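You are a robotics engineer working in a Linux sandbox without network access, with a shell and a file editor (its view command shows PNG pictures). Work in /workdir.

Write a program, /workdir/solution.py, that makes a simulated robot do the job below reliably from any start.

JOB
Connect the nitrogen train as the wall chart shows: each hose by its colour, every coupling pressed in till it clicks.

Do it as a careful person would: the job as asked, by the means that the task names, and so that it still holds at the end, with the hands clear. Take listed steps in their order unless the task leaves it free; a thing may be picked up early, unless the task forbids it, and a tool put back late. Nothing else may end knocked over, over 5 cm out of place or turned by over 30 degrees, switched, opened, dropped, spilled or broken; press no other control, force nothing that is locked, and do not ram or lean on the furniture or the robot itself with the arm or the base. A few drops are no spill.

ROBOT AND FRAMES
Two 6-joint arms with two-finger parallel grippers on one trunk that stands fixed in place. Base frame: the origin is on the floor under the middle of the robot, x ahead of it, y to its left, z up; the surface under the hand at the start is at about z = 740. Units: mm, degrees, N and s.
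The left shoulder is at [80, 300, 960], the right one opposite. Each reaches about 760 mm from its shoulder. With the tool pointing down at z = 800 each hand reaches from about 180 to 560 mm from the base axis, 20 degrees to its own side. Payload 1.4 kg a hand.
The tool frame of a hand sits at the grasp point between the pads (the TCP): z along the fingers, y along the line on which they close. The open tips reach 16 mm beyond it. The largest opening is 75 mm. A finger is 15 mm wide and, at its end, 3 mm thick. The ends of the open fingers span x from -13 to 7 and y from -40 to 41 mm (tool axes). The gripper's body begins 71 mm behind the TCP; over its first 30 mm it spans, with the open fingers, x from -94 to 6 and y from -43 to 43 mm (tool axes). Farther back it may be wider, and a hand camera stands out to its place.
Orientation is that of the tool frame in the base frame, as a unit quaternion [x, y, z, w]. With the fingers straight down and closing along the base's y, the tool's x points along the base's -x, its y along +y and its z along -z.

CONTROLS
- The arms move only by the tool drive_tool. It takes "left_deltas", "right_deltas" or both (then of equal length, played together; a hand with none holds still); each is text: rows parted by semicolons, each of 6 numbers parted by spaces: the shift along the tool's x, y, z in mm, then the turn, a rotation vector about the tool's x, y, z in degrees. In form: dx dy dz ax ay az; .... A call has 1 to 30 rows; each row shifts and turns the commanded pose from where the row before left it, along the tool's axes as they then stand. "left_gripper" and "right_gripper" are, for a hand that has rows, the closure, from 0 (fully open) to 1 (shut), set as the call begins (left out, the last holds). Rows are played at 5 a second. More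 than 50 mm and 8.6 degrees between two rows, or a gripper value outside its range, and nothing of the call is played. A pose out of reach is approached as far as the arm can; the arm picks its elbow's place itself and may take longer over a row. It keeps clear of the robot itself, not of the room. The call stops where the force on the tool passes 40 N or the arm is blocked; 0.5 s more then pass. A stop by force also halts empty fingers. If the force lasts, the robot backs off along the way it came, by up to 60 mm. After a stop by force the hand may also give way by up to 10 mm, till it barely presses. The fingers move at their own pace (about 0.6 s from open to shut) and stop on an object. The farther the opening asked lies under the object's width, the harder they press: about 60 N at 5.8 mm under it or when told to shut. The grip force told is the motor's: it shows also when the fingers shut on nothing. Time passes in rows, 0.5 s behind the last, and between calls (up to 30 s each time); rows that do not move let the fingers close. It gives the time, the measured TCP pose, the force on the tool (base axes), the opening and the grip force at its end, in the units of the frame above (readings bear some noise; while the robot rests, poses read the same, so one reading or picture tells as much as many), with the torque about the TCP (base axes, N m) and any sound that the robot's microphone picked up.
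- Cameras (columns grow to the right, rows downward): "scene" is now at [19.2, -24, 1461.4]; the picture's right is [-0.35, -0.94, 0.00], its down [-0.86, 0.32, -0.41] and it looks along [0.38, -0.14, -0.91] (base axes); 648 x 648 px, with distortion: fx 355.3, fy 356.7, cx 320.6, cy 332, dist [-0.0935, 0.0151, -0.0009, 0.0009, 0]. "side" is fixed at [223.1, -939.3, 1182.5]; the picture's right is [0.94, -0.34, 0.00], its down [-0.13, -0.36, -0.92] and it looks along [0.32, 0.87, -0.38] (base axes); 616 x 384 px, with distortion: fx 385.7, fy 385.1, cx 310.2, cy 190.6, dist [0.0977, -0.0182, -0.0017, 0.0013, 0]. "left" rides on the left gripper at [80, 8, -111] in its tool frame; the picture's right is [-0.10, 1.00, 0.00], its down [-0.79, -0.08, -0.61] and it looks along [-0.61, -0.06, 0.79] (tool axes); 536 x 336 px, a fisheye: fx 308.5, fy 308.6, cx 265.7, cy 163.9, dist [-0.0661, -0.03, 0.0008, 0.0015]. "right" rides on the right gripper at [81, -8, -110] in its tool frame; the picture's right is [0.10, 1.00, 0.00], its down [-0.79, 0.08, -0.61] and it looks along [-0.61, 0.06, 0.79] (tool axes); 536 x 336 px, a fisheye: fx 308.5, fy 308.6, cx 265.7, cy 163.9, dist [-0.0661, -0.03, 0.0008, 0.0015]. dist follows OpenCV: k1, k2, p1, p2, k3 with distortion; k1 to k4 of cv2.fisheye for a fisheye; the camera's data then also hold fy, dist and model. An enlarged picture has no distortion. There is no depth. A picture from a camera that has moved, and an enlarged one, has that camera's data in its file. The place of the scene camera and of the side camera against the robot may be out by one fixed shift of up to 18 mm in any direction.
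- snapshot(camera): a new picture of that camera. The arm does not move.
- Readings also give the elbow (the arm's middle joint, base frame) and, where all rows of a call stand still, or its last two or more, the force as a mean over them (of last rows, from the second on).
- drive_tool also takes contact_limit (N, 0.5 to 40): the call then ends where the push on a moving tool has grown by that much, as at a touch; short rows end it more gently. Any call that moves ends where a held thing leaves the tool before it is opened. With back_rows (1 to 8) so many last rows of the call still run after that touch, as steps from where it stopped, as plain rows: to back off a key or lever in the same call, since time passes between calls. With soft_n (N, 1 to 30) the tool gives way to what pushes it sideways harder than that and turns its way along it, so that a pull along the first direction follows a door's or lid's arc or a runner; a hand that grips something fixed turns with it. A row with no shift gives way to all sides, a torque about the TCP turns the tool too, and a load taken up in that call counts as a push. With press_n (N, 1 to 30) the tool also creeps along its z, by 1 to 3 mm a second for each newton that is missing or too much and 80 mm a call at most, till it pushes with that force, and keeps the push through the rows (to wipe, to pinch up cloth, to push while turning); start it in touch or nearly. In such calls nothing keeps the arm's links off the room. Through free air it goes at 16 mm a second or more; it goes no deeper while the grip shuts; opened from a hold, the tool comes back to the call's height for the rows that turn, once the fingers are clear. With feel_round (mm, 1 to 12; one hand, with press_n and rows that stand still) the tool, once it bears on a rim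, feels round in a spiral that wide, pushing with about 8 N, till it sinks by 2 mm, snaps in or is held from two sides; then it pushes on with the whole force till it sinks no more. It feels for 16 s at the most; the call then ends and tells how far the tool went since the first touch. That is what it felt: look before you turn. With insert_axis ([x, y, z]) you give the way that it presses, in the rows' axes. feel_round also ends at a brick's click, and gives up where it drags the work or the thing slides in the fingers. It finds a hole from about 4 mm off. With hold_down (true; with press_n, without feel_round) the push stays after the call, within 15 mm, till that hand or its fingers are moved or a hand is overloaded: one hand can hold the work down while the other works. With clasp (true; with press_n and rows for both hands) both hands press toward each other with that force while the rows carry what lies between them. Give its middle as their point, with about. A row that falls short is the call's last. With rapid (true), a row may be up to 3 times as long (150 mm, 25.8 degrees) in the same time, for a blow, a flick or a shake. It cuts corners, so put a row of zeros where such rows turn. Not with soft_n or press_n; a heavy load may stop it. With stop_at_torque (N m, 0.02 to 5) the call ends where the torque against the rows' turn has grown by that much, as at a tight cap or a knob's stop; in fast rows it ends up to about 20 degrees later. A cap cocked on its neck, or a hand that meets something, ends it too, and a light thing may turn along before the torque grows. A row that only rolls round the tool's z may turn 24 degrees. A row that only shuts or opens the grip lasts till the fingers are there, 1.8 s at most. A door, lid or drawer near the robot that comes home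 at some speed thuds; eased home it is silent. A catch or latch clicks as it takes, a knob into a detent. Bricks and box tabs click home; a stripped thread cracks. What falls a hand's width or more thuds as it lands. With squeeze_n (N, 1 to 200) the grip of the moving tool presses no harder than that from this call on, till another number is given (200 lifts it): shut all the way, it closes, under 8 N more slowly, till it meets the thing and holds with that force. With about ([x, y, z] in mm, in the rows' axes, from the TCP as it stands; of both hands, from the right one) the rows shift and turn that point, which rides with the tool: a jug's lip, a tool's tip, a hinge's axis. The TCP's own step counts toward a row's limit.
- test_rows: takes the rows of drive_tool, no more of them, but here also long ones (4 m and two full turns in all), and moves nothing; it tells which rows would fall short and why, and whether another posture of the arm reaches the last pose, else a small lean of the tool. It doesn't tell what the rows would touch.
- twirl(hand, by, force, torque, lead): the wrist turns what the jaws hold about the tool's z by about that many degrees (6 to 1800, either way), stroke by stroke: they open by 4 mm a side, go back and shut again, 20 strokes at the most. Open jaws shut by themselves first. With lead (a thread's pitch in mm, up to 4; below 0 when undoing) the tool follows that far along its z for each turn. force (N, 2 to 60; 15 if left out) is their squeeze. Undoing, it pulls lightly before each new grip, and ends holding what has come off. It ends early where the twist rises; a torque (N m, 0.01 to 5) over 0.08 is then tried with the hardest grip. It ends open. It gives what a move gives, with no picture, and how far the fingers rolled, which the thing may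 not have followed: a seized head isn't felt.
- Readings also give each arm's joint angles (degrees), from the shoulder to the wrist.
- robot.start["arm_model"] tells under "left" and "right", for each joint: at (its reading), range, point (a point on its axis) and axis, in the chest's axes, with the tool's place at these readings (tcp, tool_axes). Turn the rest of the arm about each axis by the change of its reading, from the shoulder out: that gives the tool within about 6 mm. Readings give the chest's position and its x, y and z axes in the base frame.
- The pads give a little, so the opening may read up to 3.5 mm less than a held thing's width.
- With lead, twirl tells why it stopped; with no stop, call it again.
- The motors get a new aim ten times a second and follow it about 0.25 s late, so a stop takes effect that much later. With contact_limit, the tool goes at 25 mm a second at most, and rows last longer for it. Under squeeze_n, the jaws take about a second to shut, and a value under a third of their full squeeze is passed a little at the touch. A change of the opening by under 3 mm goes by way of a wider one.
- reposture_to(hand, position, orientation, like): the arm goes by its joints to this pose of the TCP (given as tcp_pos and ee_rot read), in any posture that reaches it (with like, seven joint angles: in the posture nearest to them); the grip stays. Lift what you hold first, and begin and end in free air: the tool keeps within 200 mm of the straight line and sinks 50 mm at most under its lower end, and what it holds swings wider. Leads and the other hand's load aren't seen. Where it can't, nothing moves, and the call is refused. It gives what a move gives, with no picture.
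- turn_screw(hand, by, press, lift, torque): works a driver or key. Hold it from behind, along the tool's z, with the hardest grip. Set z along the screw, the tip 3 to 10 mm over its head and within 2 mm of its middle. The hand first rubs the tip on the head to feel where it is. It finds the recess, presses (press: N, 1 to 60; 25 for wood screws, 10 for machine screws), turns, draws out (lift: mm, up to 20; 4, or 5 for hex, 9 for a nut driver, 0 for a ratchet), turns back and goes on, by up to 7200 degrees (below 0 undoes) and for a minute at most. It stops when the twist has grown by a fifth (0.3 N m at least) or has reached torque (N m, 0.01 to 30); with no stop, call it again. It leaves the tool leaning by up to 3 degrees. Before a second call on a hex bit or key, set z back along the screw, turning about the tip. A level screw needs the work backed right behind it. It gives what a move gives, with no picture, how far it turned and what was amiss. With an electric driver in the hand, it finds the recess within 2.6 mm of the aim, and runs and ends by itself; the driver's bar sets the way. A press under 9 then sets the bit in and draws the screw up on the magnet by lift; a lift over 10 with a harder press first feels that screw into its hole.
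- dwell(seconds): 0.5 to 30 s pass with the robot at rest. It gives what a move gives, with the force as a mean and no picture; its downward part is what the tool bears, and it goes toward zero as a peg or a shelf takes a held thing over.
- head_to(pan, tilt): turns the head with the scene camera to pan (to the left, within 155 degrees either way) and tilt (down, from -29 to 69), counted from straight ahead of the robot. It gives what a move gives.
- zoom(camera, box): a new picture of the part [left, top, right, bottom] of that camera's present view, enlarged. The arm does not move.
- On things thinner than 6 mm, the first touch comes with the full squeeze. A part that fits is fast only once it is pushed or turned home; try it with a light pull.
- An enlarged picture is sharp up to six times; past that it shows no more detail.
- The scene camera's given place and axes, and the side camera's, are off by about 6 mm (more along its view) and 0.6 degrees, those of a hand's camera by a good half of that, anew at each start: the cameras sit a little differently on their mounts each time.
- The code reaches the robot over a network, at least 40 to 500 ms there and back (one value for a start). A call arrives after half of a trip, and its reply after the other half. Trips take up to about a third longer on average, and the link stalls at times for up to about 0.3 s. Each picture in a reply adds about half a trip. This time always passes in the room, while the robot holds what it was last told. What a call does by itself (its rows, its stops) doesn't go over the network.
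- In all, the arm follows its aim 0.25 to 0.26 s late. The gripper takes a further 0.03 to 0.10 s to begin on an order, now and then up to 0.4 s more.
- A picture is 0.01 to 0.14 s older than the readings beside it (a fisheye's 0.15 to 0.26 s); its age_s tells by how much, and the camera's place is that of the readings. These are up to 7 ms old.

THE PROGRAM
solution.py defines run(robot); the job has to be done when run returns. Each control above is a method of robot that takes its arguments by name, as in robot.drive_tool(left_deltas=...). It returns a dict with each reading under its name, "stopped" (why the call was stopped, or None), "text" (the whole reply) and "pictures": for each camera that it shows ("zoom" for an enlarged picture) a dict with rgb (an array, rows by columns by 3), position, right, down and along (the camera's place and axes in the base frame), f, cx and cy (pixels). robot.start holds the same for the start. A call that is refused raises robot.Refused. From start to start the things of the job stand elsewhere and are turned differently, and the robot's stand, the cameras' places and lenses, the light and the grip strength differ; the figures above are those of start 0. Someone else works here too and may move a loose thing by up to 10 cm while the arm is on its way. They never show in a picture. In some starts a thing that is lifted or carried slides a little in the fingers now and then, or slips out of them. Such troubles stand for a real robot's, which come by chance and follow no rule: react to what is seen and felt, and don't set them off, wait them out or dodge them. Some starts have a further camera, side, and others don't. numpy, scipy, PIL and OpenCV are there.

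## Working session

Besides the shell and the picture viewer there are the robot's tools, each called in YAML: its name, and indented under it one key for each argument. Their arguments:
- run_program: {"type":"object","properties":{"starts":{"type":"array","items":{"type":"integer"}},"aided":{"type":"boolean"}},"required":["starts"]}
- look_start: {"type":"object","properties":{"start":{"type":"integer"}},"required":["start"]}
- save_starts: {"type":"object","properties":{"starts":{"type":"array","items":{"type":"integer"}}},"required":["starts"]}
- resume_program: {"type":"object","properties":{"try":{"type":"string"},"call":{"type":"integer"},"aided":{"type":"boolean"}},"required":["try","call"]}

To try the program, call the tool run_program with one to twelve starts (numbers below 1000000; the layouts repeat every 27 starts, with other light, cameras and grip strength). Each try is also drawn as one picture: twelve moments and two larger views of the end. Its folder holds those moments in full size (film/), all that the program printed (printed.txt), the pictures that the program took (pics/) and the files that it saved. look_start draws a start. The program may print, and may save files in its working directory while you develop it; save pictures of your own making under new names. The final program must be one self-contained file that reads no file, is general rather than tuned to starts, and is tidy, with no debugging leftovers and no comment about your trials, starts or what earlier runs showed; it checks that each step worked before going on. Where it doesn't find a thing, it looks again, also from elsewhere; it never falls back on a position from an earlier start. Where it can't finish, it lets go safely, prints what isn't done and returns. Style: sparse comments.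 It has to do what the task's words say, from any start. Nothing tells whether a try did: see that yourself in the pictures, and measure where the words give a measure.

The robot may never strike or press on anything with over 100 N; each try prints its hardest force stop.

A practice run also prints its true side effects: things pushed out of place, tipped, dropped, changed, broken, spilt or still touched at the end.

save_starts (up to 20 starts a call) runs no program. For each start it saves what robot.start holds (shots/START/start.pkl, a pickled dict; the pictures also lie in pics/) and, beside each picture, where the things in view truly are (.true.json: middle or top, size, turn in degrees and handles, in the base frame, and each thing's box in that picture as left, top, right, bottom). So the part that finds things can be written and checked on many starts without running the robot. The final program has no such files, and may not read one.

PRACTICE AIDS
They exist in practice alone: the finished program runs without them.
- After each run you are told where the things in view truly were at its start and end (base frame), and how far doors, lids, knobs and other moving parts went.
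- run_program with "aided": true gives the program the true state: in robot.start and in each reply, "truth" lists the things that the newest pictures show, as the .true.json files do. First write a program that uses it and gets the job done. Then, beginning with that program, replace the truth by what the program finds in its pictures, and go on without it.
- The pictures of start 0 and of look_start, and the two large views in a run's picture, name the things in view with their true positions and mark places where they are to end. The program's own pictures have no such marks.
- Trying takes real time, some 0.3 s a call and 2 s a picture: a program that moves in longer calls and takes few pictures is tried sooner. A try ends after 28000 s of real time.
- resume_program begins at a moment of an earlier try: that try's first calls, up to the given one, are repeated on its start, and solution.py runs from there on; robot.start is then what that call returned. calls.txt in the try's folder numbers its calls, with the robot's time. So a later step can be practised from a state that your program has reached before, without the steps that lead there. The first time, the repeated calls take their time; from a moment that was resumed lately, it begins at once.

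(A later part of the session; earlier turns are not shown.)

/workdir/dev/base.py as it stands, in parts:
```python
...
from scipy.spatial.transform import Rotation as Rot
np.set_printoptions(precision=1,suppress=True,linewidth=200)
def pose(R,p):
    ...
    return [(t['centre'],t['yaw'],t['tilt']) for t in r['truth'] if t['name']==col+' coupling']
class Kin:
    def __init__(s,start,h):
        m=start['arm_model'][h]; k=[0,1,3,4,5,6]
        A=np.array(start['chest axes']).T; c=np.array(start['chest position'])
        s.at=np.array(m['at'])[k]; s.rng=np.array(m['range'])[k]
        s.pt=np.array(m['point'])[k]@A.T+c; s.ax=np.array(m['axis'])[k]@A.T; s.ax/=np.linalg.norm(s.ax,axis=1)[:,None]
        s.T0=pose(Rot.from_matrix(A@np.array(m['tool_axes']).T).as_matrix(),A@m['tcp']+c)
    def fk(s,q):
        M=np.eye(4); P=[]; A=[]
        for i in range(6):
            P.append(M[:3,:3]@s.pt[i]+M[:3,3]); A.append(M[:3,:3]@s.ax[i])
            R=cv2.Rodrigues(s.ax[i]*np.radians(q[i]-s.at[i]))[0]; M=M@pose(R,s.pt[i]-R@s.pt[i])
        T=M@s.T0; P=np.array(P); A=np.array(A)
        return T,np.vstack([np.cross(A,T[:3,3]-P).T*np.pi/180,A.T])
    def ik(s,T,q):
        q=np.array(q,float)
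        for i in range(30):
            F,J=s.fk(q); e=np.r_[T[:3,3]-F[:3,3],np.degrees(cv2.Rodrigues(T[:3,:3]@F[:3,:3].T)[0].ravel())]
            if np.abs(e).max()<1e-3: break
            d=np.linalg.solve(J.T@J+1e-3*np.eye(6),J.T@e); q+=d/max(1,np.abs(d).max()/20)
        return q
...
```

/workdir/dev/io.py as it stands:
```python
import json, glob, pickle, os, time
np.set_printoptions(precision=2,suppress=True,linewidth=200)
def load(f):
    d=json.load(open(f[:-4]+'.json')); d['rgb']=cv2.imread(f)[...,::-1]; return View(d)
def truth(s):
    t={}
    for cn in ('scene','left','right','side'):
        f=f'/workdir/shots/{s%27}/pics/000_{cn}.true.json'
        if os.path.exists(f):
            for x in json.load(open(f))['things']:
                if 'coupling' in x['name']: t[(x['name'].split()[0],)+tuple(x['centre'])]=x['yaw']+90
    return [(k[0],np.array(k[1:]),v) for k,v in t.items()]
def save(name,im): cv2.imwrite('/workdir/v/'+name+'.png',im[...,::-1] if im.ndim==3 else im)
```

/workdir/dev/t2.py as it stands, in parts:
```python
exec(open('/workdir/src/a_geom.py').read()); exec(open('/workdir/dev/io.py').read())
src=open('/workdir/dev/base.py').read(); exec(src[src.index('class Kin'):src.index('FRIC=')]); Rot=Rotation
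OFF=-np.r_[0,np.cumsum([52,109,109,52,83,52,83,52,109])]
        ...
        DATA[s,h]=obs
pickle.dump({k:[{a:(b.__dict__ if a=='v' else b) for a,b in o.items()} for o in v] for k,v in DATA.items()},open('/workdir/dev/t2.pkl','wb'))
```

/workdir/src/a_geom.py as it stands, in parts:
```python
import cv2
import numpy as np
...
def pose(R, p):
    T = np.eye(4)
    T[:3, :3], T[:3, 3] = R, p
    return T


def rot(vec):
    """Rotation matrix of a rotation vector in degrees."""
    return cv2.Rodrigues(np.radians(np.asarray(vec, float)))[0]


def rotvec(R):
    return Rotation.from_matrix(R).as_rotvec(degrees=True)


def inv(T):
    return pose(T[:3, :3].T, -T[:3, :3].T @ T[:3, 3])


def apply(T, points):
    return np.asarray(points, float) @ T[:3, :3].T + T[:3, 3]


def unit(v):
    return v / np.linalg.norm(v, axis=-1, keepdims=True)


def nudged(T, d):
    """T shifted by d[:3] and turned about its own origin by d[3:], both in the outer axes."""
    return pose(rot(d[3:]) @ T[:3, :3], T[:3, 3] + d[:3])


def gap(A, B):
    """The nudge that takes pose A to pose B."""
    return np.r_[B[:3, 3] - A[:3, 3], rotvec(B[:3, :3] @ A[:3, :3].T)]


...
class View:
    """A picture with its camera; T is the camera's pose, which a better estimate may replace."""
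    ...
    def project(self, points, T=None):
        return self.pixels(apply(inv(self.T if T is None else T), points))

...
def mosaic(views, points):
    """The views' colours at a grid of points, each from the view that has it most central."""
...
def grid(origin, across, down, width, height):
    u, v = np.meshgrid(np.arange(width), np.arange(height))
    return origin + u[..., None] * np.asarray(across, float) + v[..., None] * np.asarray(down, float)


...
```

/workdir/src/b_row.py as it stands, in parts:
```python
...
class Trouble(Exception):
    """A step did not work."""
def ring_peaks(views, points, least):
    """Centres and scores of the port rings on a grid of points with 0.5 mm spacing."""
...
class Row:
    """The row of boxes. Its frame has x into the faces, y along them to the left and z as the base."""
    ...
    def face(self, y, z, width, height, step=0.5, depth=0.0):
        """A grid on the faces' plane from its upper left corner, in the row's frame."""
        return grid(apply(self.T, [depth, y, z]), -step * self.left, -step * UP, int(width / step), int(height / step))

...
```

View /workdir/v/a.png

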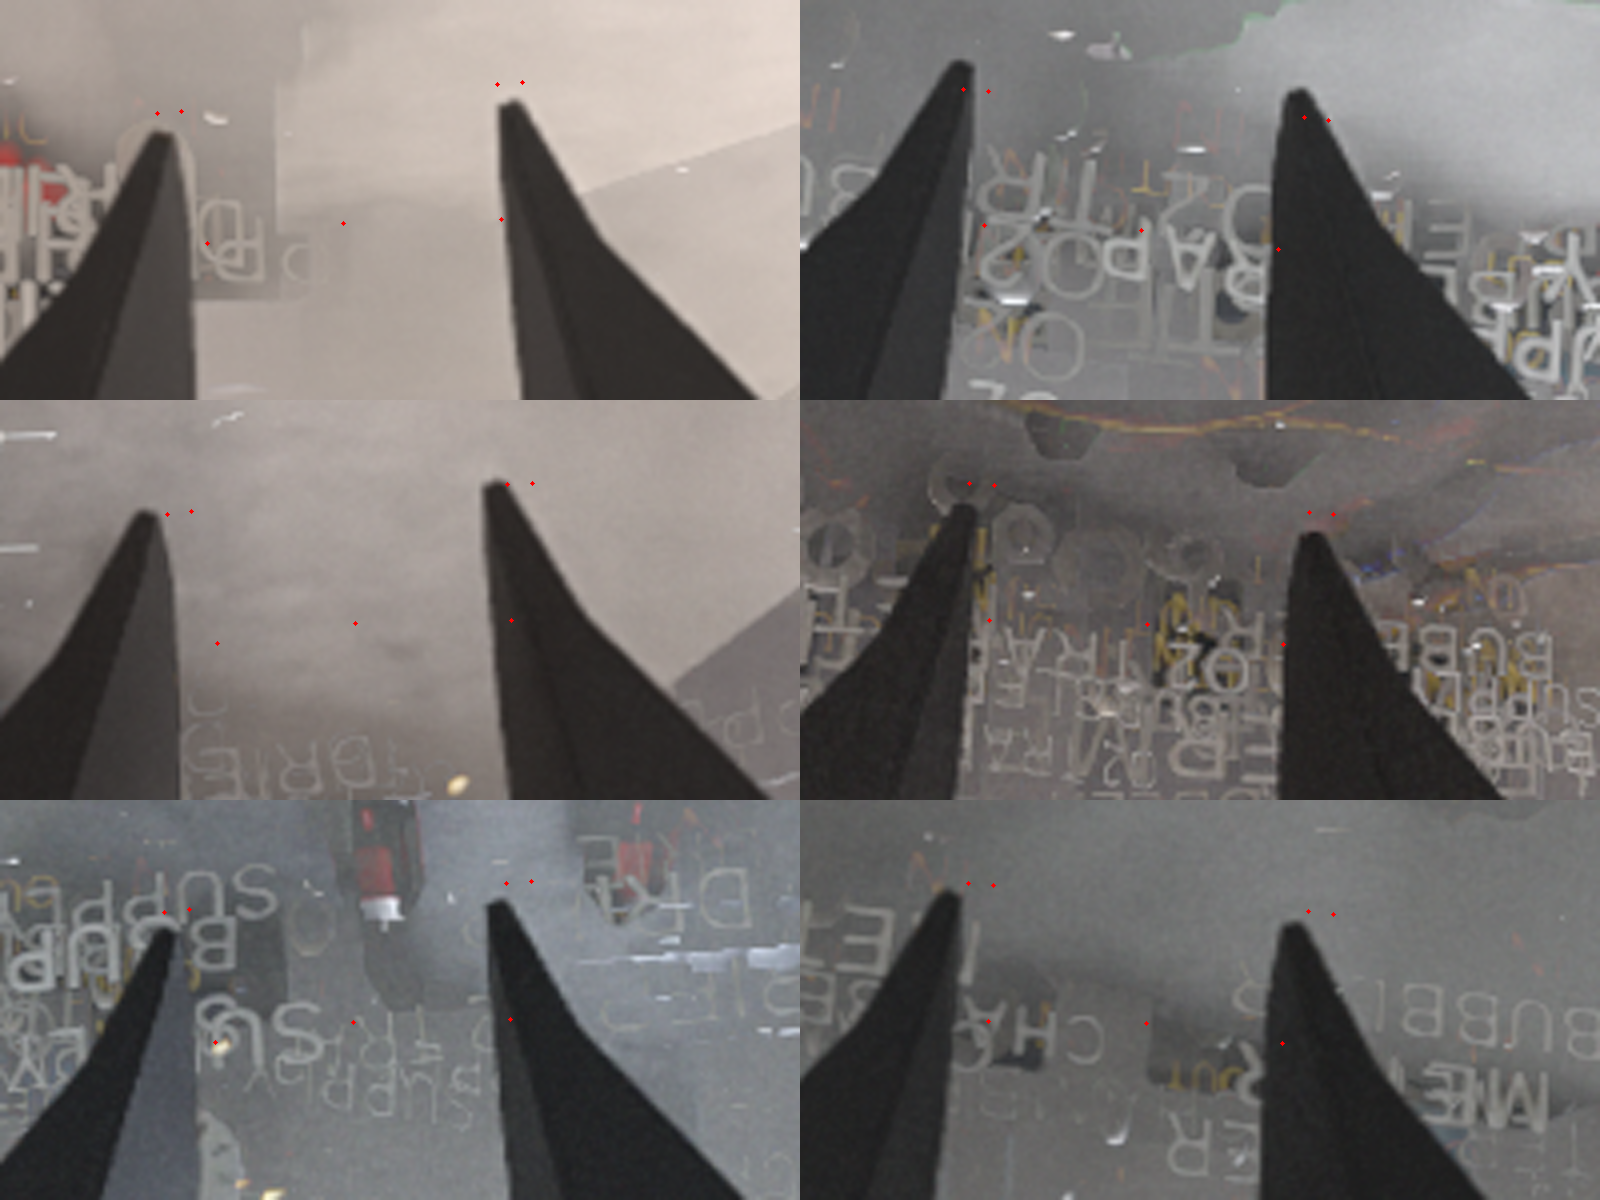

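```bash
cd /workdir; cat > /tmp/x.py <<'EOF'
for f in ('src/a_geom.py','dev/io.py'): exec(open('/workdir/'+f).read())
def fingertip(grey, guess):
    corner = np.round(guess).astype(int) - 22
    patch = cv2.resize(grey[corner[1]:corner[1] + 50, corner[0]:corner[0] + 45].astype(np.float32), None, fx=4, fy=4, interpolation=cv2.INTER_CUBIC)
    dark = np.percentile(patch[-24:], 12); light=np.median(patch[:40])
    parts, _ = ndimage.label(patch < (dark + light) / 2)
    finger = parts == np.bincount(parts[-1][parts[-1] > 0]).argmax()
    rows, cols = np.nonzero(finger)
    top=rows.min()
    if top < 4 or light<2*dark: return None
    return corner + (np.array([cols[rows < top + 8].mean(), top]) - 1.5) / 4
out={}
for s in range(27):
  st=pickle.load(open(f'/workdir/shots/{s}/start.pkl','rb'))
  for h in ('left','right'):
    T=pose(Rotation.from_quat(st[h+'_ee_rot']).as_matrix(),st[h+'_tcp_pos'])
    v=View(st['pictures'][h]); M=inv(T)@v.T
    for sg in (1,-1):
        g=v.project(np.array([7,sg*39,16.]),M); u=fingertip(v.rgb.mean(2),g)
        if u is None: continue
        r=least_squares(lambda p:v.project(np.array([p[0],p[1],16.]),M)-u,[7,sg*39]); out.setdefault((h,sg),{})[s]=r.x
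for k,v in out.items(): a=np.array(list(v.values())); print(k,len(a),np.median(a,0),a.std(0))
for h in ('left','right'):
    a=np.array([out[h,1][s]-out[h,-1][s] for s in out[h,1] if s in out[h,-1]]); print(a.T)
for s in (0,5,6):
  st=pickle.load(open(f'/workdir/shots/{s}/start.pkl','rb'))
  for h in ('left','right'):
    T=pose(Rotation.from_quat(st[h+'_ee_rot']).as_matrix(),st[h+'_tcp_pos'])
    v=View(st['pictures'][h]); M=inv(T)@v.T
    V=[load(f) for f in sorted(glob.glob(f'/workdir/runs/014_start{s}/pics/*{h}.png'))[1:]]
    g=np.max([v.rgb.mean(2) for v in V],0)
    for sg in (1,-1):
        u=fingertip(g,v.project(np.array([7,sg*20.5,16.]),M)); r=least_squares(lambda p:v.project(np.array([p[0],p[1],16.]),M)-u,[7,sg*39]); print(s,h,r.x,out[h,sg].get(s))
EOF
python3 /tmp/x.py
```

```text
('left', 1) 25 [ 6.48 39.99] [2.19 2.57]
('right', 1) 23 [ 7.24 38.63] [3.65 4.48]
('right', -1) 26 [  6.11 -40.49] [2.43 2.45]
('left', -1) 21 [  7.94 -38.31] [3.57 6.2 ]
[[ 0.59 -0.14  0.5  -5.86 -2.62 -0.22  0.04 -0.13  0.22 -3.24  0.17 -6.53 -0.03 -0.18 -0.12 -2.6  -0.97 -4.36 -6.59 -3.05]
 [80.3  76.3  84.3  71.48 69.24 75.8  84.02 74.   80.32 66.63 78.43 68.34 78.08 78.88 78.2  70.14 86.56 66.46 85.72 69.96]]
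[[-0.18 -0.13 -0.46 12.35 -0.94 -0.21  0.6  -0.42  0.12 10.8  -0.17 -0.39 -0.02  0.46 -0.74  0.46  0.33 -0.23  0.04  3.51 -0.08 -0.4 ]
 [76.24 76.51 83.69 89.76 79.44 74.58 78.2  79.13 82.65 64.22 77.07 78.79 79.57 82.08 79.18 79.3  79.72 78.39 82.88 86.31 77.79 75.71]]
0 left [ 4.52 20.79] [ 4.52 39.99]
0 left [  4.46 -22.06] None
0 right [10.82 17.69] [10.74 35.75]
0 right [ 10.9  -22.49] [ 10.92 -40.49]
5 left [ 7.43 17.73] [ 7.7  36.62]
5 left [  7.8  -24.62] None
5 right [ 4.36 19.9 ] [16.52 47.88]
5 right [  4.17 -22.64] [  4.17 -41.88]
6 left [ 4.71 18.08] [ 4.76 36.2 ]
6 left [  4.73 -22.39] [  4.9 -40.1]
6 right [ 5.29 17.46] [ 5.08 36.2 ]
6 right [  5.88 -24.48] [  6.03 -43.24]
```

```bash
cd /workdir; cat > dev/t3.py <<'EOF'
exec(open('/workdir/src/a_geom.py').read()); exec(open('/workdir/src/b_row.py').read()); exec(open('/workdir/dev/io.py').read())
src=open('/workdir/dev/base.py').read(); exec(src[src.index('class Kin'):src.index('FRIC=')]); Rot=Rotation
s_=open('/tmp/x.py').read(); exec(s_[s_.index('def fingertip'):s_.index('out={}')])
OFF=-np.r_[0,np.cumsum([52,109,109,52,83,52,83,52,109])]
D=pickle.load(open('/workdir/dev/t2.pkl','rb'))
for s in (0,5,6):
    st=pickle.load(open(f'/workdir/shots/{s}/start.pkl','rb'))
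    row=Row([load(f) for f in sorted(glob.glob(f'/workdir/runs/014_start{s}/pics/*zoom.png'))]); print(row.ports[0],row.yaw)
    for h in ('left','right'):
        for o in D[s,h]:
            v=View.__new__(View); v.__dict__=o['v']; o['v']=v
        K=Kin(st,h); M=np.mean([o['M'] for o in D[s,h]],0); M[:3,:3]=Rot.from_matrix(M[:3,:3]).as_matrix()
        V=[load(f) for f in sorted(glob.glob(f'/workdir/runs/014_start{s}/pics/*{h}.png'))[1:]]
        g=np.max([v.rgb.mean(2) for v in V],0); A=np.array([[7,20.5,16],[7,-20.5,16]]); U=np.array([fingertip(g,v.project(a,M)) for a in A])
        def res(p,show=False):
            out=[]; Mt=M@pose(rot(p[9:12]),p[6:9])
            for o in D[s,h]:
                if len(o['k'])<2: continue
                T=K.fk(o['q']+p[:6])[0]; T[:3,3]+=p[12:15]
                e=(o['v'].project(row.ports[o['k']],T@Mt)-v.c)*(1+p[15])+v.c-o['uv']; out.append(e.ravel())
            e=np.concatenate(out)
            if show: print(s,h,'rms',e.std().round(2),'bias',p[:6],'mount',p[6:12],'shift',p[12:15],'f',p[15].round(3))
            return np.r_[e,((v.project(A,Mt)-v.c)*(1+p[15])+v.c-U).ravel()*3,p/np.r_[[2]*6,3,3,6,.4,.4,.4,12,12,4,FS]]
        for FS in (1e-5,.03):
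            r=least_squares(res,np.zeros(16),loss='soft_l1',x_scale='jac'); res(r.x,True)
EOF
python3 dev/t3.py
```

```text
[465.61 228.63 782.  ] -0.12908804555435105
0 left rms 0.41 bias [ 0.19  0.48  1.18 -0.32  0.08  2.68] mount [ 0.76 -1.77  3.7   0.35 -0.26 -0.1 ] shift [12.95 16.96  9.33] f -0.0
0 left rms 0.4 bias [ 0.18  0.46  1.2  -0.3   0.07  2.73] mount [ 0.49 -2.03  5.63  0.29 -0.16 -0.06] shift [13.52 16.69  9.15] f -0.008
0 right rms 0.65 bias [0.15 0.34 1.07 3.69 0.22 0.37] mount [ 1.85  4.01 -4.84  0.02 -0.01 -0.11] shift [30.47 16.08  3.24] f -0.0
0 right rms 0.65 bias [0.12 0.35 1.09 3.65 0.22 0.34] mount [ 2.03  3.8  -2.67  0.   -0.04 -0.1 ] shift [30.67 16.29  3.35] f -0.007
[552.68 272.16 782.  ] -0.20965201230135797
5 left rms 0.75 bias [0.97 1.42 0.08 3.35 2.1  0.28] mount [ 1.99  0.43  2.37  0.21  0.4  -0.12] shift [13.63  9.85 10.89] f -0.0
5 left rms 0.72 bias [1.04 1.42 0.25 3.19 2.09 0.33] mount [ 1.87  0.18  6.37  0.22  0.48 -0.11] shift [14.9  10.   11.54] f -0.013
5 right rms 0.72 bias [-0.57 -0.46  0.86 -1.07 -0.66 -0.23] mount [ 0.56 -2.57  0.39  0.01  0.53  0.08] shift [-7.43 10.92  2.55] f -0.0
5 right rms 0.73 bias [-0.66 -0.4   0.81 -1.06 -0.63 -0.26] mount [ 0.55 -2.75  4.    0.03  0.49  0.11] shift [-7.48 12.1   2.87] f -0.01Traceback (most recent call last):
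  File "/workdir/dev/t3.py", line 8, in <module>
    row=Row([load(f) for f in sorted(glob.glob(f'/workdir/runs/014_start{s}/pics/*zoom.png'))]); print(row.ports[0],row.yaw)
  File "<string>", line 44, in __init__
Trouble: the ports do not form a regular row
```

```bash
cd /workdir; python3 - <<'EOF'
s=open('dev/t3.py').read()
s=s.replace("    row=Row([","    row=type('R',(),dict(ports=np.c_[np.full(10,503.),419.5+OFF,np.full(10,782.)],yaw=0)) if s==6 else Row([")
s=s.replace("T[:3,3]+=p[12:15]","T=T@pose(rot(p[19:22]),p[16:19]); T[:3,3]+=p[12:15]")
s=s.replace("'f',p[15].round(3))","'tool',p[16:])").replace("np.r_[[2]*6,3,3,6,.4,.4,.4,12,12,4,FS]","np.r_[[J]*6,3,3,6,.4,.4,.4,12,12,4,1e-5,[TS]*3,[TR]*3]")
s=s.replace("for FS in (1e-5,.03):","for J,TS,TR in ((3,1e-3,1e-3),(1e-3,5,4),(3,15,1e-3),(3,15,3)):").replace("zeros(16)","zeros(22)").replace("precision=2","precision=1")
s=s.replace("def res(p","np.set_printoptions(precision=1)\n        def res(p")
open('dev/t3.py','w').write(s)
EOF
python3 dev/t3.py
```

```text
[465.61 228.63 782.  ] -0.12908804555435105
0 left rms 0.41 bias [ 0.2  0.5  1.2 -0.3  0.1  2.7] mount [ 0.8 -1.8  3.7  0.4 -0.3 -0.1] shift [13.  17.   9.4] tool [ 0.  0. -0.  0.  0. -0.]
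0 left rms 1.72 bias [-0.  0.  0.  0. -0.  0.] mount [ 0.  -2.6  4.8  0.1  0.   0.1] shift [ 2.7 27.9  1. ] tool [  0.9 -10.3  -1.2  -0.3   0.1  -2. ]
0 left rms 0.39 bias [ 0.2  0.4  1.3 -0.4  0.1  2.7] mount [ 0.7 -2.1  4.9  0.3 -0.3 -0.1] shift [13.9 16.8  5.3] tool [-1.7  0.3 -4.6  0.   0.  -0. ]
0 left rms 0.39 bias [ 0.2  0.5  1.2 -0.4  0.1  1.3] mount [ 0.  -2.6  4.8  0.1  0.   0. ] shift [13.4 16.1  5.6] tool [-2.  -0.2 -4.4  0.4  0.3 -1.3]
0 right rms 0.65 bias [0.2 0.3 1.1 3.7 0.2 0.4] mount [ 1.8  4.  -4.8  0.  -0.  -0.1] shift [30.5 16.1  3.2] tool [ 0. -0. -0.  0.  0.  0.]
0 right rms 8.58 bias [-0.  0.  0.  0. -0.  0.] mount [ 1.9  3.1 -0.5 -0.1  0.1 -0.1] shift [10.5 -8.8 -3.5] tool [ 8.1 11.8 -0.6  2.1  2.5 -1.9]
0 right rms 0.64 bias [0.2 0.4 1.1 3.7 0.3 0.4] mount [ 2.   3.4 -0.4  0.   0.  -0.1] shift [30.7 16.8  2. ] tool [ 1.5 -1.3 -5.2  0.   0.   0. ]
0 right rms 0.64 bias [0.2 0.4 1.1 3.7 0.3 0.2] mount [ 1.8  3.1 -0.4 -0.1  0.1 -0.1] shift [30.7 16.8  2. ] tool [ 1.5 -1.1 -5.2  0.1  0.1  0.2]
[552.7 272.2 782. ] -0.20965201230135797
5 left rms 0.75 bias [1.  1.4 0.  3.4 2.1 0.3] mount [ 2.   0.4  2.4  0.2  0.4 -0.1] shift [13.5  9.8 10.9] tool [ 0. -0. -0. -0.  0.  0.]
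5 left rms 6.07 bias [-0.  0.  0.  0.  0.  0.] mount [ 2.7 -0.4  4.8  0.   0.1 -0.2] shift [-5.2 30.3 -8.7] tool [ 1.6 -8.7  0.2 -1.4  1.8  1.3]
5 left rms 0.73 bias [1.1 1.4 0.4 3.  2.1 0.3] mount [ 1.6  0.1  4.8  0.2  0.6 -0.1] shift [14.7  9.4  6. ] tool [-1.8  0.8 -7.  -0.   0.  -0. ]
5 left rms 0.73 bias [1.2 1.4 0.5 3.  2.1 0.3] mount [ 2.7 -0.4  4.8  0.   0.1 -0.2] shift [15.1  9.6  5.5] tool [-2.1  0.4 -7.6 -0.6  0.2 -0.3]
5 right rms 0.72 bias [-0.6 -0.5  0.9 -1.1 -0.7 -0.2] mount [ 0.6 -2.6  0.4  0.   0.5  0.1] shift [-7.4 10.9  2.5] tool [ 0.  0. -0. -0.  0. -0.]
5 right rms 1.05 bias [-0. -0. -0. -0. -0. -0.] mount [ 1.6 -2.8  3.5  0.1  0.1  0. ] shift [-7.6 11.5  1.5] tool [ 0.5 -3.  -4.3 -0.8 -0.4 -0. ]
5 right rms 0.7 bias [-0.7 -0.3  0.8 -1.1 -0.7 -0.4] mount [ 0.5 -2.8  3.7  0.1  0.5  0.1] shift [-7.5 10.4  0.1] tool [-0.1  1.3 -5.5 -0.  -0.  -0. ]
5 right rms 0.7 bias [-0.7 -0.3  0.8 -1.2 -0.6 -0.3] mount [ 1.6 -2.7  3.6  0.1  0.1  0. ] shift [-7.5 10.8  0.2] tool [-0.3  0.8 -5.7 -0.5  0.  -0.3]
[503.  419.5 782. ] 0
6 left rms 0.49 bias [-0.8 -0.3  0.6 -5.4 -2.9 -1.1] mount [ 1.4 -1.5 -4.8 -0.   0.1  0. ] shift [-25.4   8.6   6.1] tool [-0. -0. -0. -0. -0.  0.]
6 left rms 6.94 bias [ 0. -0. -0. -0. -0. -0.] mount [ 1.6 -1.5 -3.3  0.1  0.  -0. ] shift [  0.1 -36.2  16.5] tool [-2.7 44.1 -5.2  4.6  0.9  0.2]
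6 left rms 0.41 bias [-0.7 -0.3  0.5 -5.3 -2.9 -1.2] mount [ 1.2 -1.5 -3.2  0.   0.2  0. ] shift [-25.    8.8   0.5] tool [-2.5 -0.  -6.  -0.  -0.   0. ]
6 left rms 0.4 bias [-0.7 -0.3  0.5 -5.3 -2.9 -0.6] mount [ 1.5 -1.5 -3.2  0.1  0.1 -0. ] shift [-25.    9.    0.4] tool [-2.4  0.2 -6.  -0.2 -0.   0.6]
6 right rms 0.54 bias [ 0.5  0.5  0.4  2.7 -0.   0.2] mount [ 3.1 -1.7  1.9 -0.2  0.2 -0.4] shift [8.2 2.8 7.3] tool [ 0.  0. -0. -0. -0. -0.]
6 right rms 3.77 bias [-0.  0.  0.  0. -0.  0.] mount [ 3.3 -1.3  2.4  0.1  0.1 -0.4] shift [-11.3 -18.   -3.4] tool [ 3.4 15.8  4.1  0.6 -1.2 -1.5]
6 right rms 0.53 bias [ 0.4  0.5  0.5  2.6 -0.1  0.1] mount [ 3.2 -1.8  2.3 -0.2  0.2 -0.4] shift [8.  2.8 4.6] tool [-1.2  0.9 -2.8 -0.  -0.   0. ]
6 right rms 0.53 bias [ 0.4  0.4  0.5  2.6 -0.1  0.1] mount [ 3.3 -1.2  2.4  0.1  0.1 -0.4] shift [8.  2.9 4.1] tool [-1.2  0.8 -2.9 -0.1 -0.3  0. ]
```

```bash
cd /workdir
cat > src/d_arm.py <<'EOF'


STIFFNESS = np.array([80.0, 80, 80, 10, 10, 10])
FRICTION = np.array([0.28, 0.7, 0.55, 0.55, 0.42, 0.42])
JOINTS = [0, 1, 3, 4, 5, 6]
SPREAD = np.r_[[3.0] * 6, 20, 20, 8, 5, 5, 6, 3, 3, 6, 0.4, 0.4, 0.4]


def attitude(yaw, tilt):
    """Fingers pointing down, swung forward by tilt towards the heading yaw."""
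    return rot([0, 0, yaw]) @ rot([0, 180 - tilt, 0])


class Link:
    """Calls the robot and keeps its newest readings and the sounds it heard."""

    def __init__(self, robot):
        self.robot, self.now, self.sounds = robot, robot.start, []

    def __call__(self, name, **arguments):
        reply = getattr(self.robot, name)(**arguments)
        if "left_tcp_pos" in reply:
            self.now = reply
        if reply.get("heard"):
            self.sounds.append(str(reply["heard"]))
        return reply

    def snapshot(self, camera):
        return View(self("snapshot", camera=camera)["pictures"][camera])

    def zoom(self, camera, whole, middle, half):
        half = int(min(half, whole.w / 2, whole.h / 2))
        u, v = (int(np.clip(m, half, size - half)) for m, size in zip(middle, (whole.w, whole.h)))
        return View(self("zoom", camera=camera, box=[u - half, v - half, u + half, v + half])["pictures"]["zoom"])


class Arm:
    """One arm. chain() is the tool's pose as the motors tell it; tool() is the calibrated pose."""

    def __init__(self, link, side):
        self.link, self.side, self.sign = link, side, 1 if side == "left" else -1
        start = link.now
        model = start["arm_model"][side]
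        chest = pose(np.array(start["chest axes"]).T, start["chest position"])
        self.zero, self.range = np.array(model["at"])[JOINTS], np.array(model["range"])[JOINTS]
        self.axes = unit(np.array(model["axis"])[JOINTS] @ chest[:3, :3].T)
        self.points = apply(chest, np.array(model["point"])[JOINTS])
        self.twists = np.zeros((6, 4, 4))
        for S, axis, point in zip(self.twists, self.axes, self.points):
            S[:3, :3], S[:3, 3] = np.cross(np.eye(3), axis), np.cross(point, axis)
        self.home = self.read_pose()
        self.whole = View(start["pictures"][side])
        self.given_mount = inv(self.home) @ self.whole.T
        self.errors, self.local = np.zeros(len(SPREAD)), np.zeros(6)
        self.rest = np.array([-47.0, -5, 100, 80, 90, 0])
        self.resync()

    def reading(self, name):
        return self.link.now[f"{self.side}_{name}"]

    def read_pose(self):
        return pose(Rotation.from_quat(self.reading("ee_rot")).as_matrix(), self.reading("tcp_pos"))

    def joints(self):
        return self.invert(self.read_pose(), np.array(self.reading("joint angles"))[JOINTS])[0]

    def resync(self):
        self.aim = self.joints()

    def links(self, q):
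        angles = np.radians(q - self.zero)[..., None, None]
        turns = np.eye(4) + np.sin(angles) * self.twists + (1 - np.cos(angles)) * (self.twists @ self.twists)
        for i in range(1, 6):
            turns[..., i, :, :] = turns[..., i - 1, :, :] @ turns[..., i, :, :]
        return turns

    def chain(self, q):
        return self.links(q)[..., 5, :, :] @ self.home

    def jacobian(self, q):
        """Millimetres and degrees of the tool for each degree of a joint."""
        links = self.links(q)
        axes = np.einsum("ijk,ik->ij", links[:, :3, :3], self.axes)
        points = np.einsum("ijk,ik->ij", links[:, :3, :3], self.points) + links[:, :3, 3]
        return np.vstack([np.radians(np.cross(axes, (links[5] @ self.home)[:3, 3] - points)).T, axes.T])

    def invert(self, T, q):
        for _ in range(25):
            miss = gap(self.chain(q), T)
            if np.abs(miss).max() < 0.005:
                return q, True
            J = self.jacobian(q)
            step = np.linalg.solve(J.T @ J + 1e-3 * np.eye(6), J.T @ miss)
            q = q + step / max(1, np.abs(step).max() / 20)
        return q, False

    def modelled(self, q, errors):
        T = self.chain(q + errors[:6]) @ pose(np.eye(3), errors[9:12])
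        T[..., :3, 3] += errors[6:9]
        return T

    def mount(self, errors=None):
        errors = self.errors if errors is None else errors
        return self.given_mount @ pose(rot(errors[15:18]), errors[12:15])

    def tool(self, q=None):
        return nudged(self.modelled(self.joints() if q is None else q, self.errors), self.local)

    def solve(self, T, near=None, margin=2.0):
        """The joint readings that put the tool at T, or None."""
        T = nudged(T, -self.local - np.r_[self.errors[6:9], 0, 0, 0]) @ pose(np.eye(3), -self.errors[9:12])
        if near is None:
            x, y = T[:2, 3] - self.points[0, :2]
            near = np.array([-self.sign * np.degrees(np.arctan2(y, x)), 15, 125, 30, 90, 0])
        q, found = self.invert(T, near)
        q = q - self.errors[:6]
        return q if found and np.all((q > self.range[:, 0] + margin) & (q < self.range[:, 1] - margin)) else None

    def rows(self, path, start):
        poses = self.chain(np.array([start, *path]))
        steps = [inv(a) @ b for a, b in zip(poses, poses[1:])]
        return "; ".join(" ".join(f"{x:.3f}" for x in [*T[:3, 3], *rotvec(T[:3, :3])]) for T in steps)

    def between(self, a, b, step=40.0, turn=7.0):
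        """Joint values from a to b, at most a step and a turn of the tool apart."""
        poses = self.chain(np.linspace(a, b, 9))
        longest = np.max([np.linalg.norm(gap(A, B).reshape(2, 3), axis=1) for A, B in zip(poses, poses[1:])], 0)
        return list(np.linspace(a, b, 1 + int(np.ceil(8 * max(longest[0] / step, longest[1] / turn, 0.01))))[1:])

    def play(self, waypoints, step=40.0, **options):
        """Commands the joints through the waypoints."""
        path = []
        for q in waypoints:
            q = np.clip(q, self.range[:, 0] + 0.3, self.range[:, 1] - 0.3)
            path += self.between(path[-1] if path else self.aim, q, step)
        for i in range(0, len(path), 30):
            reply = self.link("drive_tool", **{f"{self.side}_deltas": self.rows(path[i:i + 30], self.aim)}, **options)
            self.aim = path[i:i + 30][-1]
            if reply["stopped"] or "out of reach" in reply["text"]:
                self.resync()
                raise Trouble(f"the {self.side} arm: {reply['stopped'] or 'out of reach'}")

    def follow(self, path, step=40.0, **options):
        """Plays a path of joint values, leading each joint by its friction."""
        path = np.array([self.joints(), *path])
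        lead = np.zeros(6)
        aims = []
        for a, b in zip(path, path[1:]):
            lead = np.clip(lead + 5 * (b - a) * FRICTION, -FRICTION, FRICTION)
            aims.append(b + lead)
        self.play(aims, step, **options)

    def straight(self, poses, step):
        """Joint values along straight lines from the tool's pose through the poses."""
        path, T = [self.joints()], self.tool()
        for goal in poses:
            d = gap(T, goal)
            count = int(np.ceil(max(np.linalg.norm(d[:3]) / step, np.linalg.norm(d[3:]) / 6, 0.1)))
            for share in np.linspace(0, 1, count + 1)[1:]:
                path.append(self.solve(nudged(T, d * share), path[-1], margin=0.0))
                if path[-1] is None:
                    raise Trouble(f"the {self.side} arm can't follow its way")
            T = goal
        return path[1:]

    def move(self, *poses, step=25.0, **options):
        self.follow(self.straight(poses, step), 45.0, **options)

    def settle(self, T, tolerance, point=(0, 0, 0), tries=8):
        """Works a point of the tool to its place in T, though the joints stick and slip."""
        goal, extra = apply(T, point), np.zeros(6)
        for _ in range(tries):
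            q = self.joints()
            here = self.tool(q)
            miss = goal - apply(here, point)
            if np.all(np.abs(miss) <= tolerance):
                return True
            J = self.jacobian(q)
            J[:3] += np.radians(np.cross(J[3:].T, here[:3, :3] @ point)).T
            weights = 1 / np.r_[tolerance, 1.5, 1.5, 1.5]
            want = np.r_[miss, gap(here, T)[3:]] * weights
            step = min((self.fewest(J * weights[:, None], want, list(free)) for n in (1, 2, 3)
                        for free in combinations(range(6), n)), key=lambda option: option[0])[1]
            self.play([q + step + np.sign(step) * (0.8 * FRICTION + extra)])
            extra = np.where((step != 0) & ((self.joints() - q) * np.sign(step) < 0.1), extra + 0.2, 0)
        return bool(np.all(np.abs(goal - apply(self.tool(), point)) <= tolerance))

    @staticmethod
    def fewest(J, want, free):
        """The expected miss and the step when only some joints move, each with its own scatter."""
        step = np.zeros(6)
        step[free] = np.linalg.lstsq(J[:, free], want, rcond=None)[0]
        return np.sum((J @ step - want) ** 2) + np.sum((0.2 * J[:, free]) ** 2), step

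    def press(self, T, force, step=8.0):
        """Holds the tool at T while it bears on something with the force."""
        q = self.solve(T, self.joints(), margin=0.0)
        if q is None:
            raise Trouble(f"the {self.side} arm can't reach there")
        torques = np.degrees(self.jacobian(q)[:3].T @ force) / 1000
        self.play([q + np.degrees(torques / STIFFNESS)], step)

    def grip(self, opening, **options):
        self.play([self.aim] * 3, **{f"{self.side}_gripper": 1 - opening / 75}, **options)
        return self.reading("gripper_width")

    def feasible(self, path):
        """Whether the arm can take these joint values without meeting the robot itself."""
        reply = self.link("test_rows", **{f"{self.side}_deltas": self.rows(path, self.aim)})
        return "fall short" not in reply["text"]
EOF
sed -i 's/^import cv2$/from itertools import combinations\n\nimport cv2/' src/a_geom.py
cat > src/e_hand.py <<'EOF'


def fingertip(grey, guess):
    """The pixel of a dark finger's tip against a light ground, or None."""
    corner = np.round(guess).astype(int) - 22
    patch = cv2.resize(grey[corner[1]:corner[1] + 50, corner[0]:corner[0] + 45].astype(np.float32), None,
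                       fx=4, fy=4, interpolation=cv2.INTER_CUBIC)
    dark, light = np.percentile(patch[-24:], 12), np.median(patch[:60])
    parts, _ = ndimage.label(patch < (dark + light) / 2)
    if light < 1.6 * dark or not parts[-1].any():
        return None
    rows, cols = np.nonzero(parts == np.bincount(parts[-1][parts[-1] > 0]).argmax())
    cols = cols[rows < rows.min() + 8]
    if rows.min() < 4 or np.ptp(cols) > 48:
        return None
    return corner + (np.array([cols.mean(), rows.min()]) - 1.5) / 4


class Hand(Arm):
    """An arm that calibrates itself on the port rings and the fingertips that its camera sees."""

    def __init__(self, link, side):
        super().__init__(link, side)
        self.row, self.sightings, self.tips = None, [], None

    def camera(self):
        return self.tool() @ self.mount()

    def snapshot(self):
        view = self.link.snapshot(self.side)
        view.T = self.camera()
        return view

    def zoom(self, point, half):
        """An enlarged picture round a point."""
        view = self.link.zoom(self.side, self.whole, self.whole.project(point, self.camera()), half)
        view.T = self.camera() @ inv(self.read_pose() @ self.given_mount) @ view.T
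        return view

    def rings(self, view, band, least):
        y = apply(inv(self.row.T), view.T[:3, 3])[1]
        return ring_peaks([view], self.row.face(y + 300, PORT_Z + band, 600, 2 * band), least)[0]

    def match(self, spots, reach):
        """Pairs ring sightings with ports, allowing for a common shift along the row."""
        shifts = (spots[:, None] - self.row.ports) @ self.row.left
        best = (0.0, [], [])
        for i, j in np.argwhere(np.abs(shifts) < reach):
            room = 4 + 0.002 * reach * np.abs((spots - spots[i]) @ self.row.left)
            which, ports = np.nonzero(np.abs(shifts - shifts[i, j]) < room[:, None])
            best = max(best, (len(which) - 0.9 * abs(shifts[i, j]) / reach, which, ports), key=lambda b: b[0])
        return best[1:]

    def refit(self):
        q, ports, pixels = (np.concatenate(part) for part in zip(*self.sightings))

        def misfit(errors):
            mount = self.mount(errors)
            T = self.modelled(q, errors) @ mount
            rings = self.whole.pixels(np.einsum("nij,ni->nj", T[:, :3, :3], ports - T[:, :3, 3])) - pixels
            tips = self.whole.project(self.tips[0], mount) - self.tips[1]
            rings = rings / (1 + (rings ** 2).sum(1, keepdims=True) / 2) ** 0.25
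            return np.r_[rings.ravel(), 5 * tips.ravel(), errors / SPREAD]

        fit = least_squares(misfit, self.errors, x_scale=SPREAD)
        self.errors = fit.x
        return np.median(np.abs(fit.fun[:2 * len(q)]))

    def note(self, q, view, spots, reach):
        which, ports = self.match(spots, reach)
        if len(which):
            self.sightings.append((np.tile(q, (len(which), 1)), self.row.ports[ports], view.project(spots[which])))
        return len(which)

    def calibrate(self, shots):
        """Fits the arm's errors to snapshots, given as (joint readings, view), taken with open fingers."""
        y = self.reading("gripper_width") / 2 + 1.6
        tips = np.array([[7, y, 16], [7, -y, 16]])
        brightest = np.max([view.rgb.mean(2) for _, view in shots], 0)
        pixels = [fingertip(brightest, self.whole.project(tip, self.given_mount)) for tip in tips]
        if pixels[0] is None or pixels[1] is None:
            return False
        self.tips, self.errors = (tips, np.array(pixels)), np.zeros(len(SPREAD))
        for band, reach, least, fewest in ((80, 60, 0.72, 3), (35, 20, 0.8, 1)):
            self.sightings = []
            for q, view in shots:
                view.T = self.modelled(q, self.errors) @ self.mount()
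                spots = self.rings(view, band, least)
                if len(spots) >= fewest:
                    self.note(q, view, spots, reach)
            if len(self.sightings) < 3:
                return False
            misfit = self.refit()
        return misfit < 1.0 and len(self.sightings) >= 4

    def locate(self):
        """Corrects the tool's pose here by the rings in view."""
        self.local = np.zeros(6)
        view = self.snapshot()
        spots = self.rings(view, 25, 0.82)
        if self.note(self.joints(), view, spots[np.abs(spots[:, 2] - PORT_Z) < 7], 7):
            self.refit()
            _, ports, pixels = self.sightings[-1]
            T, mount = self.tool(), self.mount()
            self.local = least_squares(
                lambda d: np.r_[(view.project(ports, nudged(T, d) @ mount) - pixels).ravel() / 0.5,
                                d / [1, 1, 1, 0.2, 0.2, 0.2]], self.local, loss="soft_l1").x
            view.T = self.camera()
        return view
EOF
```

```text
(no output)
```

```bash
cd /workdir; python3 - <<'EOF'
s=open('src/d_arm.py').read()
s=s.replace("""        self.home = self.read_pose()
""","""        self.home = chest @ pose(Rotation.from_matrix(np.array(model["tool_axes"]).T).as_matrix(), model["tcp"])
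""")
open('src/d_arm.py','w').write(s)
s=open('src/e_hand.py').read()
s=s.replace("view.T = self.camera() @ inv(self.read_pose() @ self.given_mount) @ view.T","view.T = self.camera()")
open('src/e_hand.py','w').write(s)
EOF
cat > /tmp/x.py <<'EOF'
for f in ('src/a_geom.py','src/b_row.py','dev/io.py'): exec(open('/workdir/'+f).read())
a=load('/workdir/runs/008_start0/pics/025_left.png'); b=load('/workdir/runs/008_start0/pics/026_zoom.png'); print(gap(a.T,b.T))
ims=[]
for s in (1,5,8,19,20,21):
    V=[load(f) for f in sorted(glob.glob(f'/workdir/runs/013_start{s}/pics/*zoom.png'))]
    row=Row(V)
    for v in V: v.T[2,3]+=row.eye_lift
    P=grid(apply(row.T,[30,120,747.5]),-row.left*1.15,-row.inward*1.15,800,300)
    im,ok=mosaic(V,P); cv2.putText(im,str(s),(5,20),0,.7,(255,255,0),2); ims.append(im)
save('a',np.vstack([np.hstack(ims[i:i+2]) for i in range(0,6,2)]))
EOF
python3 /tmp/x.py
```

```text
[ 0.    0.    0.   -0.   -0.01 -0.  ]
```

View /workdir/v/a.png

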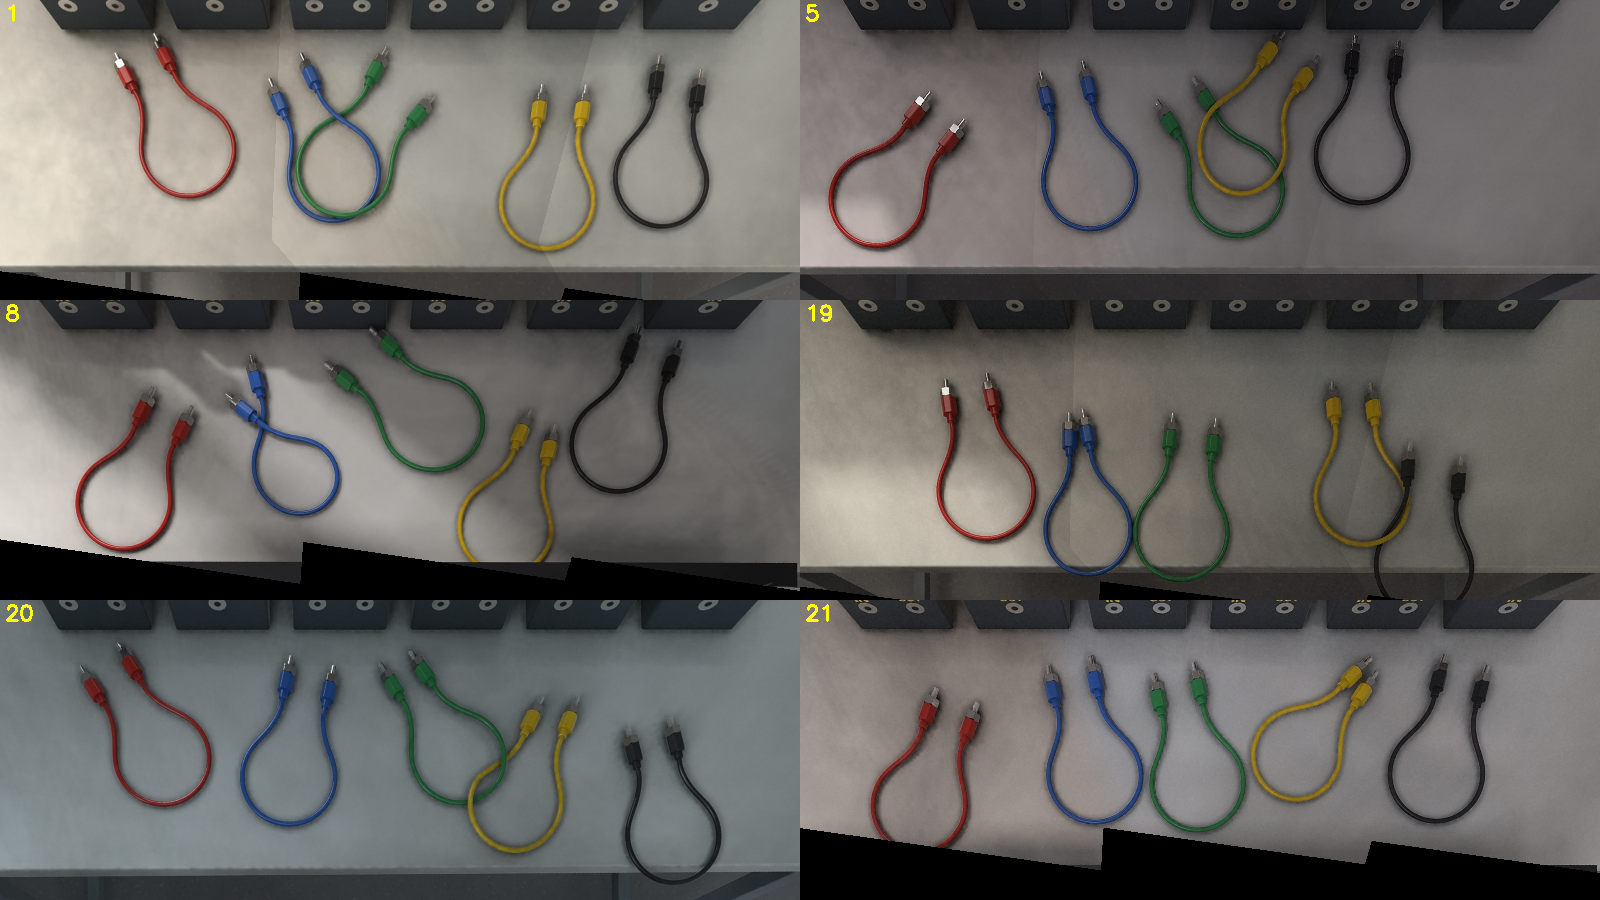

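```bash
cd /workdir; ls src; cat > /tmp/x.py <<'EOF'
for f in ('src/a_geom.py','src/b_row.py','dev/io.py'): exec(open('/workdir/'+f).read())
import collections
S=collections.defaultdict(list)
for s in (0,1,2,4,5,8,11,16,19,20,21):
    V=[load(f) for f in sorted(glob.glob(f'/workdir/runs/013_start{s}/pics/*zoom.png'))]
    row=Row(V)
    for v in V: v.T[2,3]+=row.eye_lift
    P=grid(apply(row.T,[-2,120,747.5]),-row.left,-row.inward,920,260)
    im,ok=mosaic(V,P); im=cv2.GaussianBlur(im,(0,0),.6).astype(np.float32)
    small=cv2.resize(im,None,fx=.25,fy=.25,interpolation=cv2.INTER_AREA)
    bg=cv2.resize(cv2.medianBlur(small.astype(np.uint8),15),im.shape[1::-1]).astype(np.float32)
    n=(im+4)/(bg+4); 
    L=np.log(n); a=L[...,0]-L[...,1]; b=L[...,2]-L[...,1]; v=n.max(2)
    dark=ndimage.distance_transform_edt((np.hypot(a,b)>.35)|(v<.5))
    pk=np.argwhere((dark==ndimage.maximum_filter(dark,15))&(dark>6))
    for i,j in pk[::1]:
        sl=np.s_[max(i-5,0):i+6,max(j-5,0):j+6]
        f=[np.median(a[sl]),np.median(b[sl]),np.median(v[sl]),a[sl].std(),b[sl].std(),np.percentile(v[sl],90)]
        k='black' if np.hypot(f[0],f[1])<.35 else 'red' if f[0]>.7 else 'blue' if f[1]>.4 else 'yellow' if f[1]<-.6 else 'green'
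        S[k].append(f)
    print(s,np.median(bg.reshape(-1,3),0),np.percentile(np.hypot(a,b)[dark==0],[50,99]))
for k,v in S.items(): print(k,len(v),'\n',np.percentile(v,[3,50,97],axis=0))
EOF
python3 /tmp/x.py
```

```text
a_geom.py
b_row.py
d_arm.py
e_hand.py
0 [111. 109. 106.] [0.01 0.2 ]
1 [155. 152. 143.] [0.01 0.16]
2 [115. 108. 108.] [0.01 0.14]
4 [161. 161. 160.] [0.01 0.16]
5 [108. 104. 104.] [0.01 0.18]
8 [105. 103. 101.] [0.01 0.16]
11 [140. 136. 128.] [0.01 0.21]
16 [105. 102.  98.] [0.01 0.17]
19 [107. 103.  96.] [0.01 0.15]
20 [111. 120. 122.] [0.01 0.17]
21 [128. 123. 123.] [0.01 0.22]
red 43 
 [[ 0.74 -0.09  0.73  0.04  0.02  1.  ]
 [ 1.07 -0.07  0.95  0.2   0.04  1.11]
 [ 1.23 -0.01  1.17  0.31  0.06  1.3 ]]
green 102 
 [[-0.9  -0.53  0.66  0.03  0.02  0.8 ]
 [-0.81 -0.49  0.83  0.06  0.03  0.87]
 [-0.26  0.38  1.3   0.21  0.43  1.4 ]]
black 128 
 [[-0.02 -0.03  0.05  0.01  0.    0.06]
 [ 0.    0.05  0.34  0.02  0.02  0.36]
 [ 0.03  0.06  0.39  0.07  0.06  0.43]]
yellow 137 
 [[ 0.14 -1.63  1.22  0.01  0.05  1.26]
 [ 0.17 -1.47  1.28  0.01  0.12  1.32]
 [ 0.19 -1.34  1.39  0.02  0.26  1.45]]
blue 74 
 [[-0.58  0.44  0.92  0.03  0.02  1.03]
 [-0.49  0.53  1.02  0.08  0.04  1.08]
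 [-0.32  0.59  1.17  0.15  0.09  1.4 ]]
```

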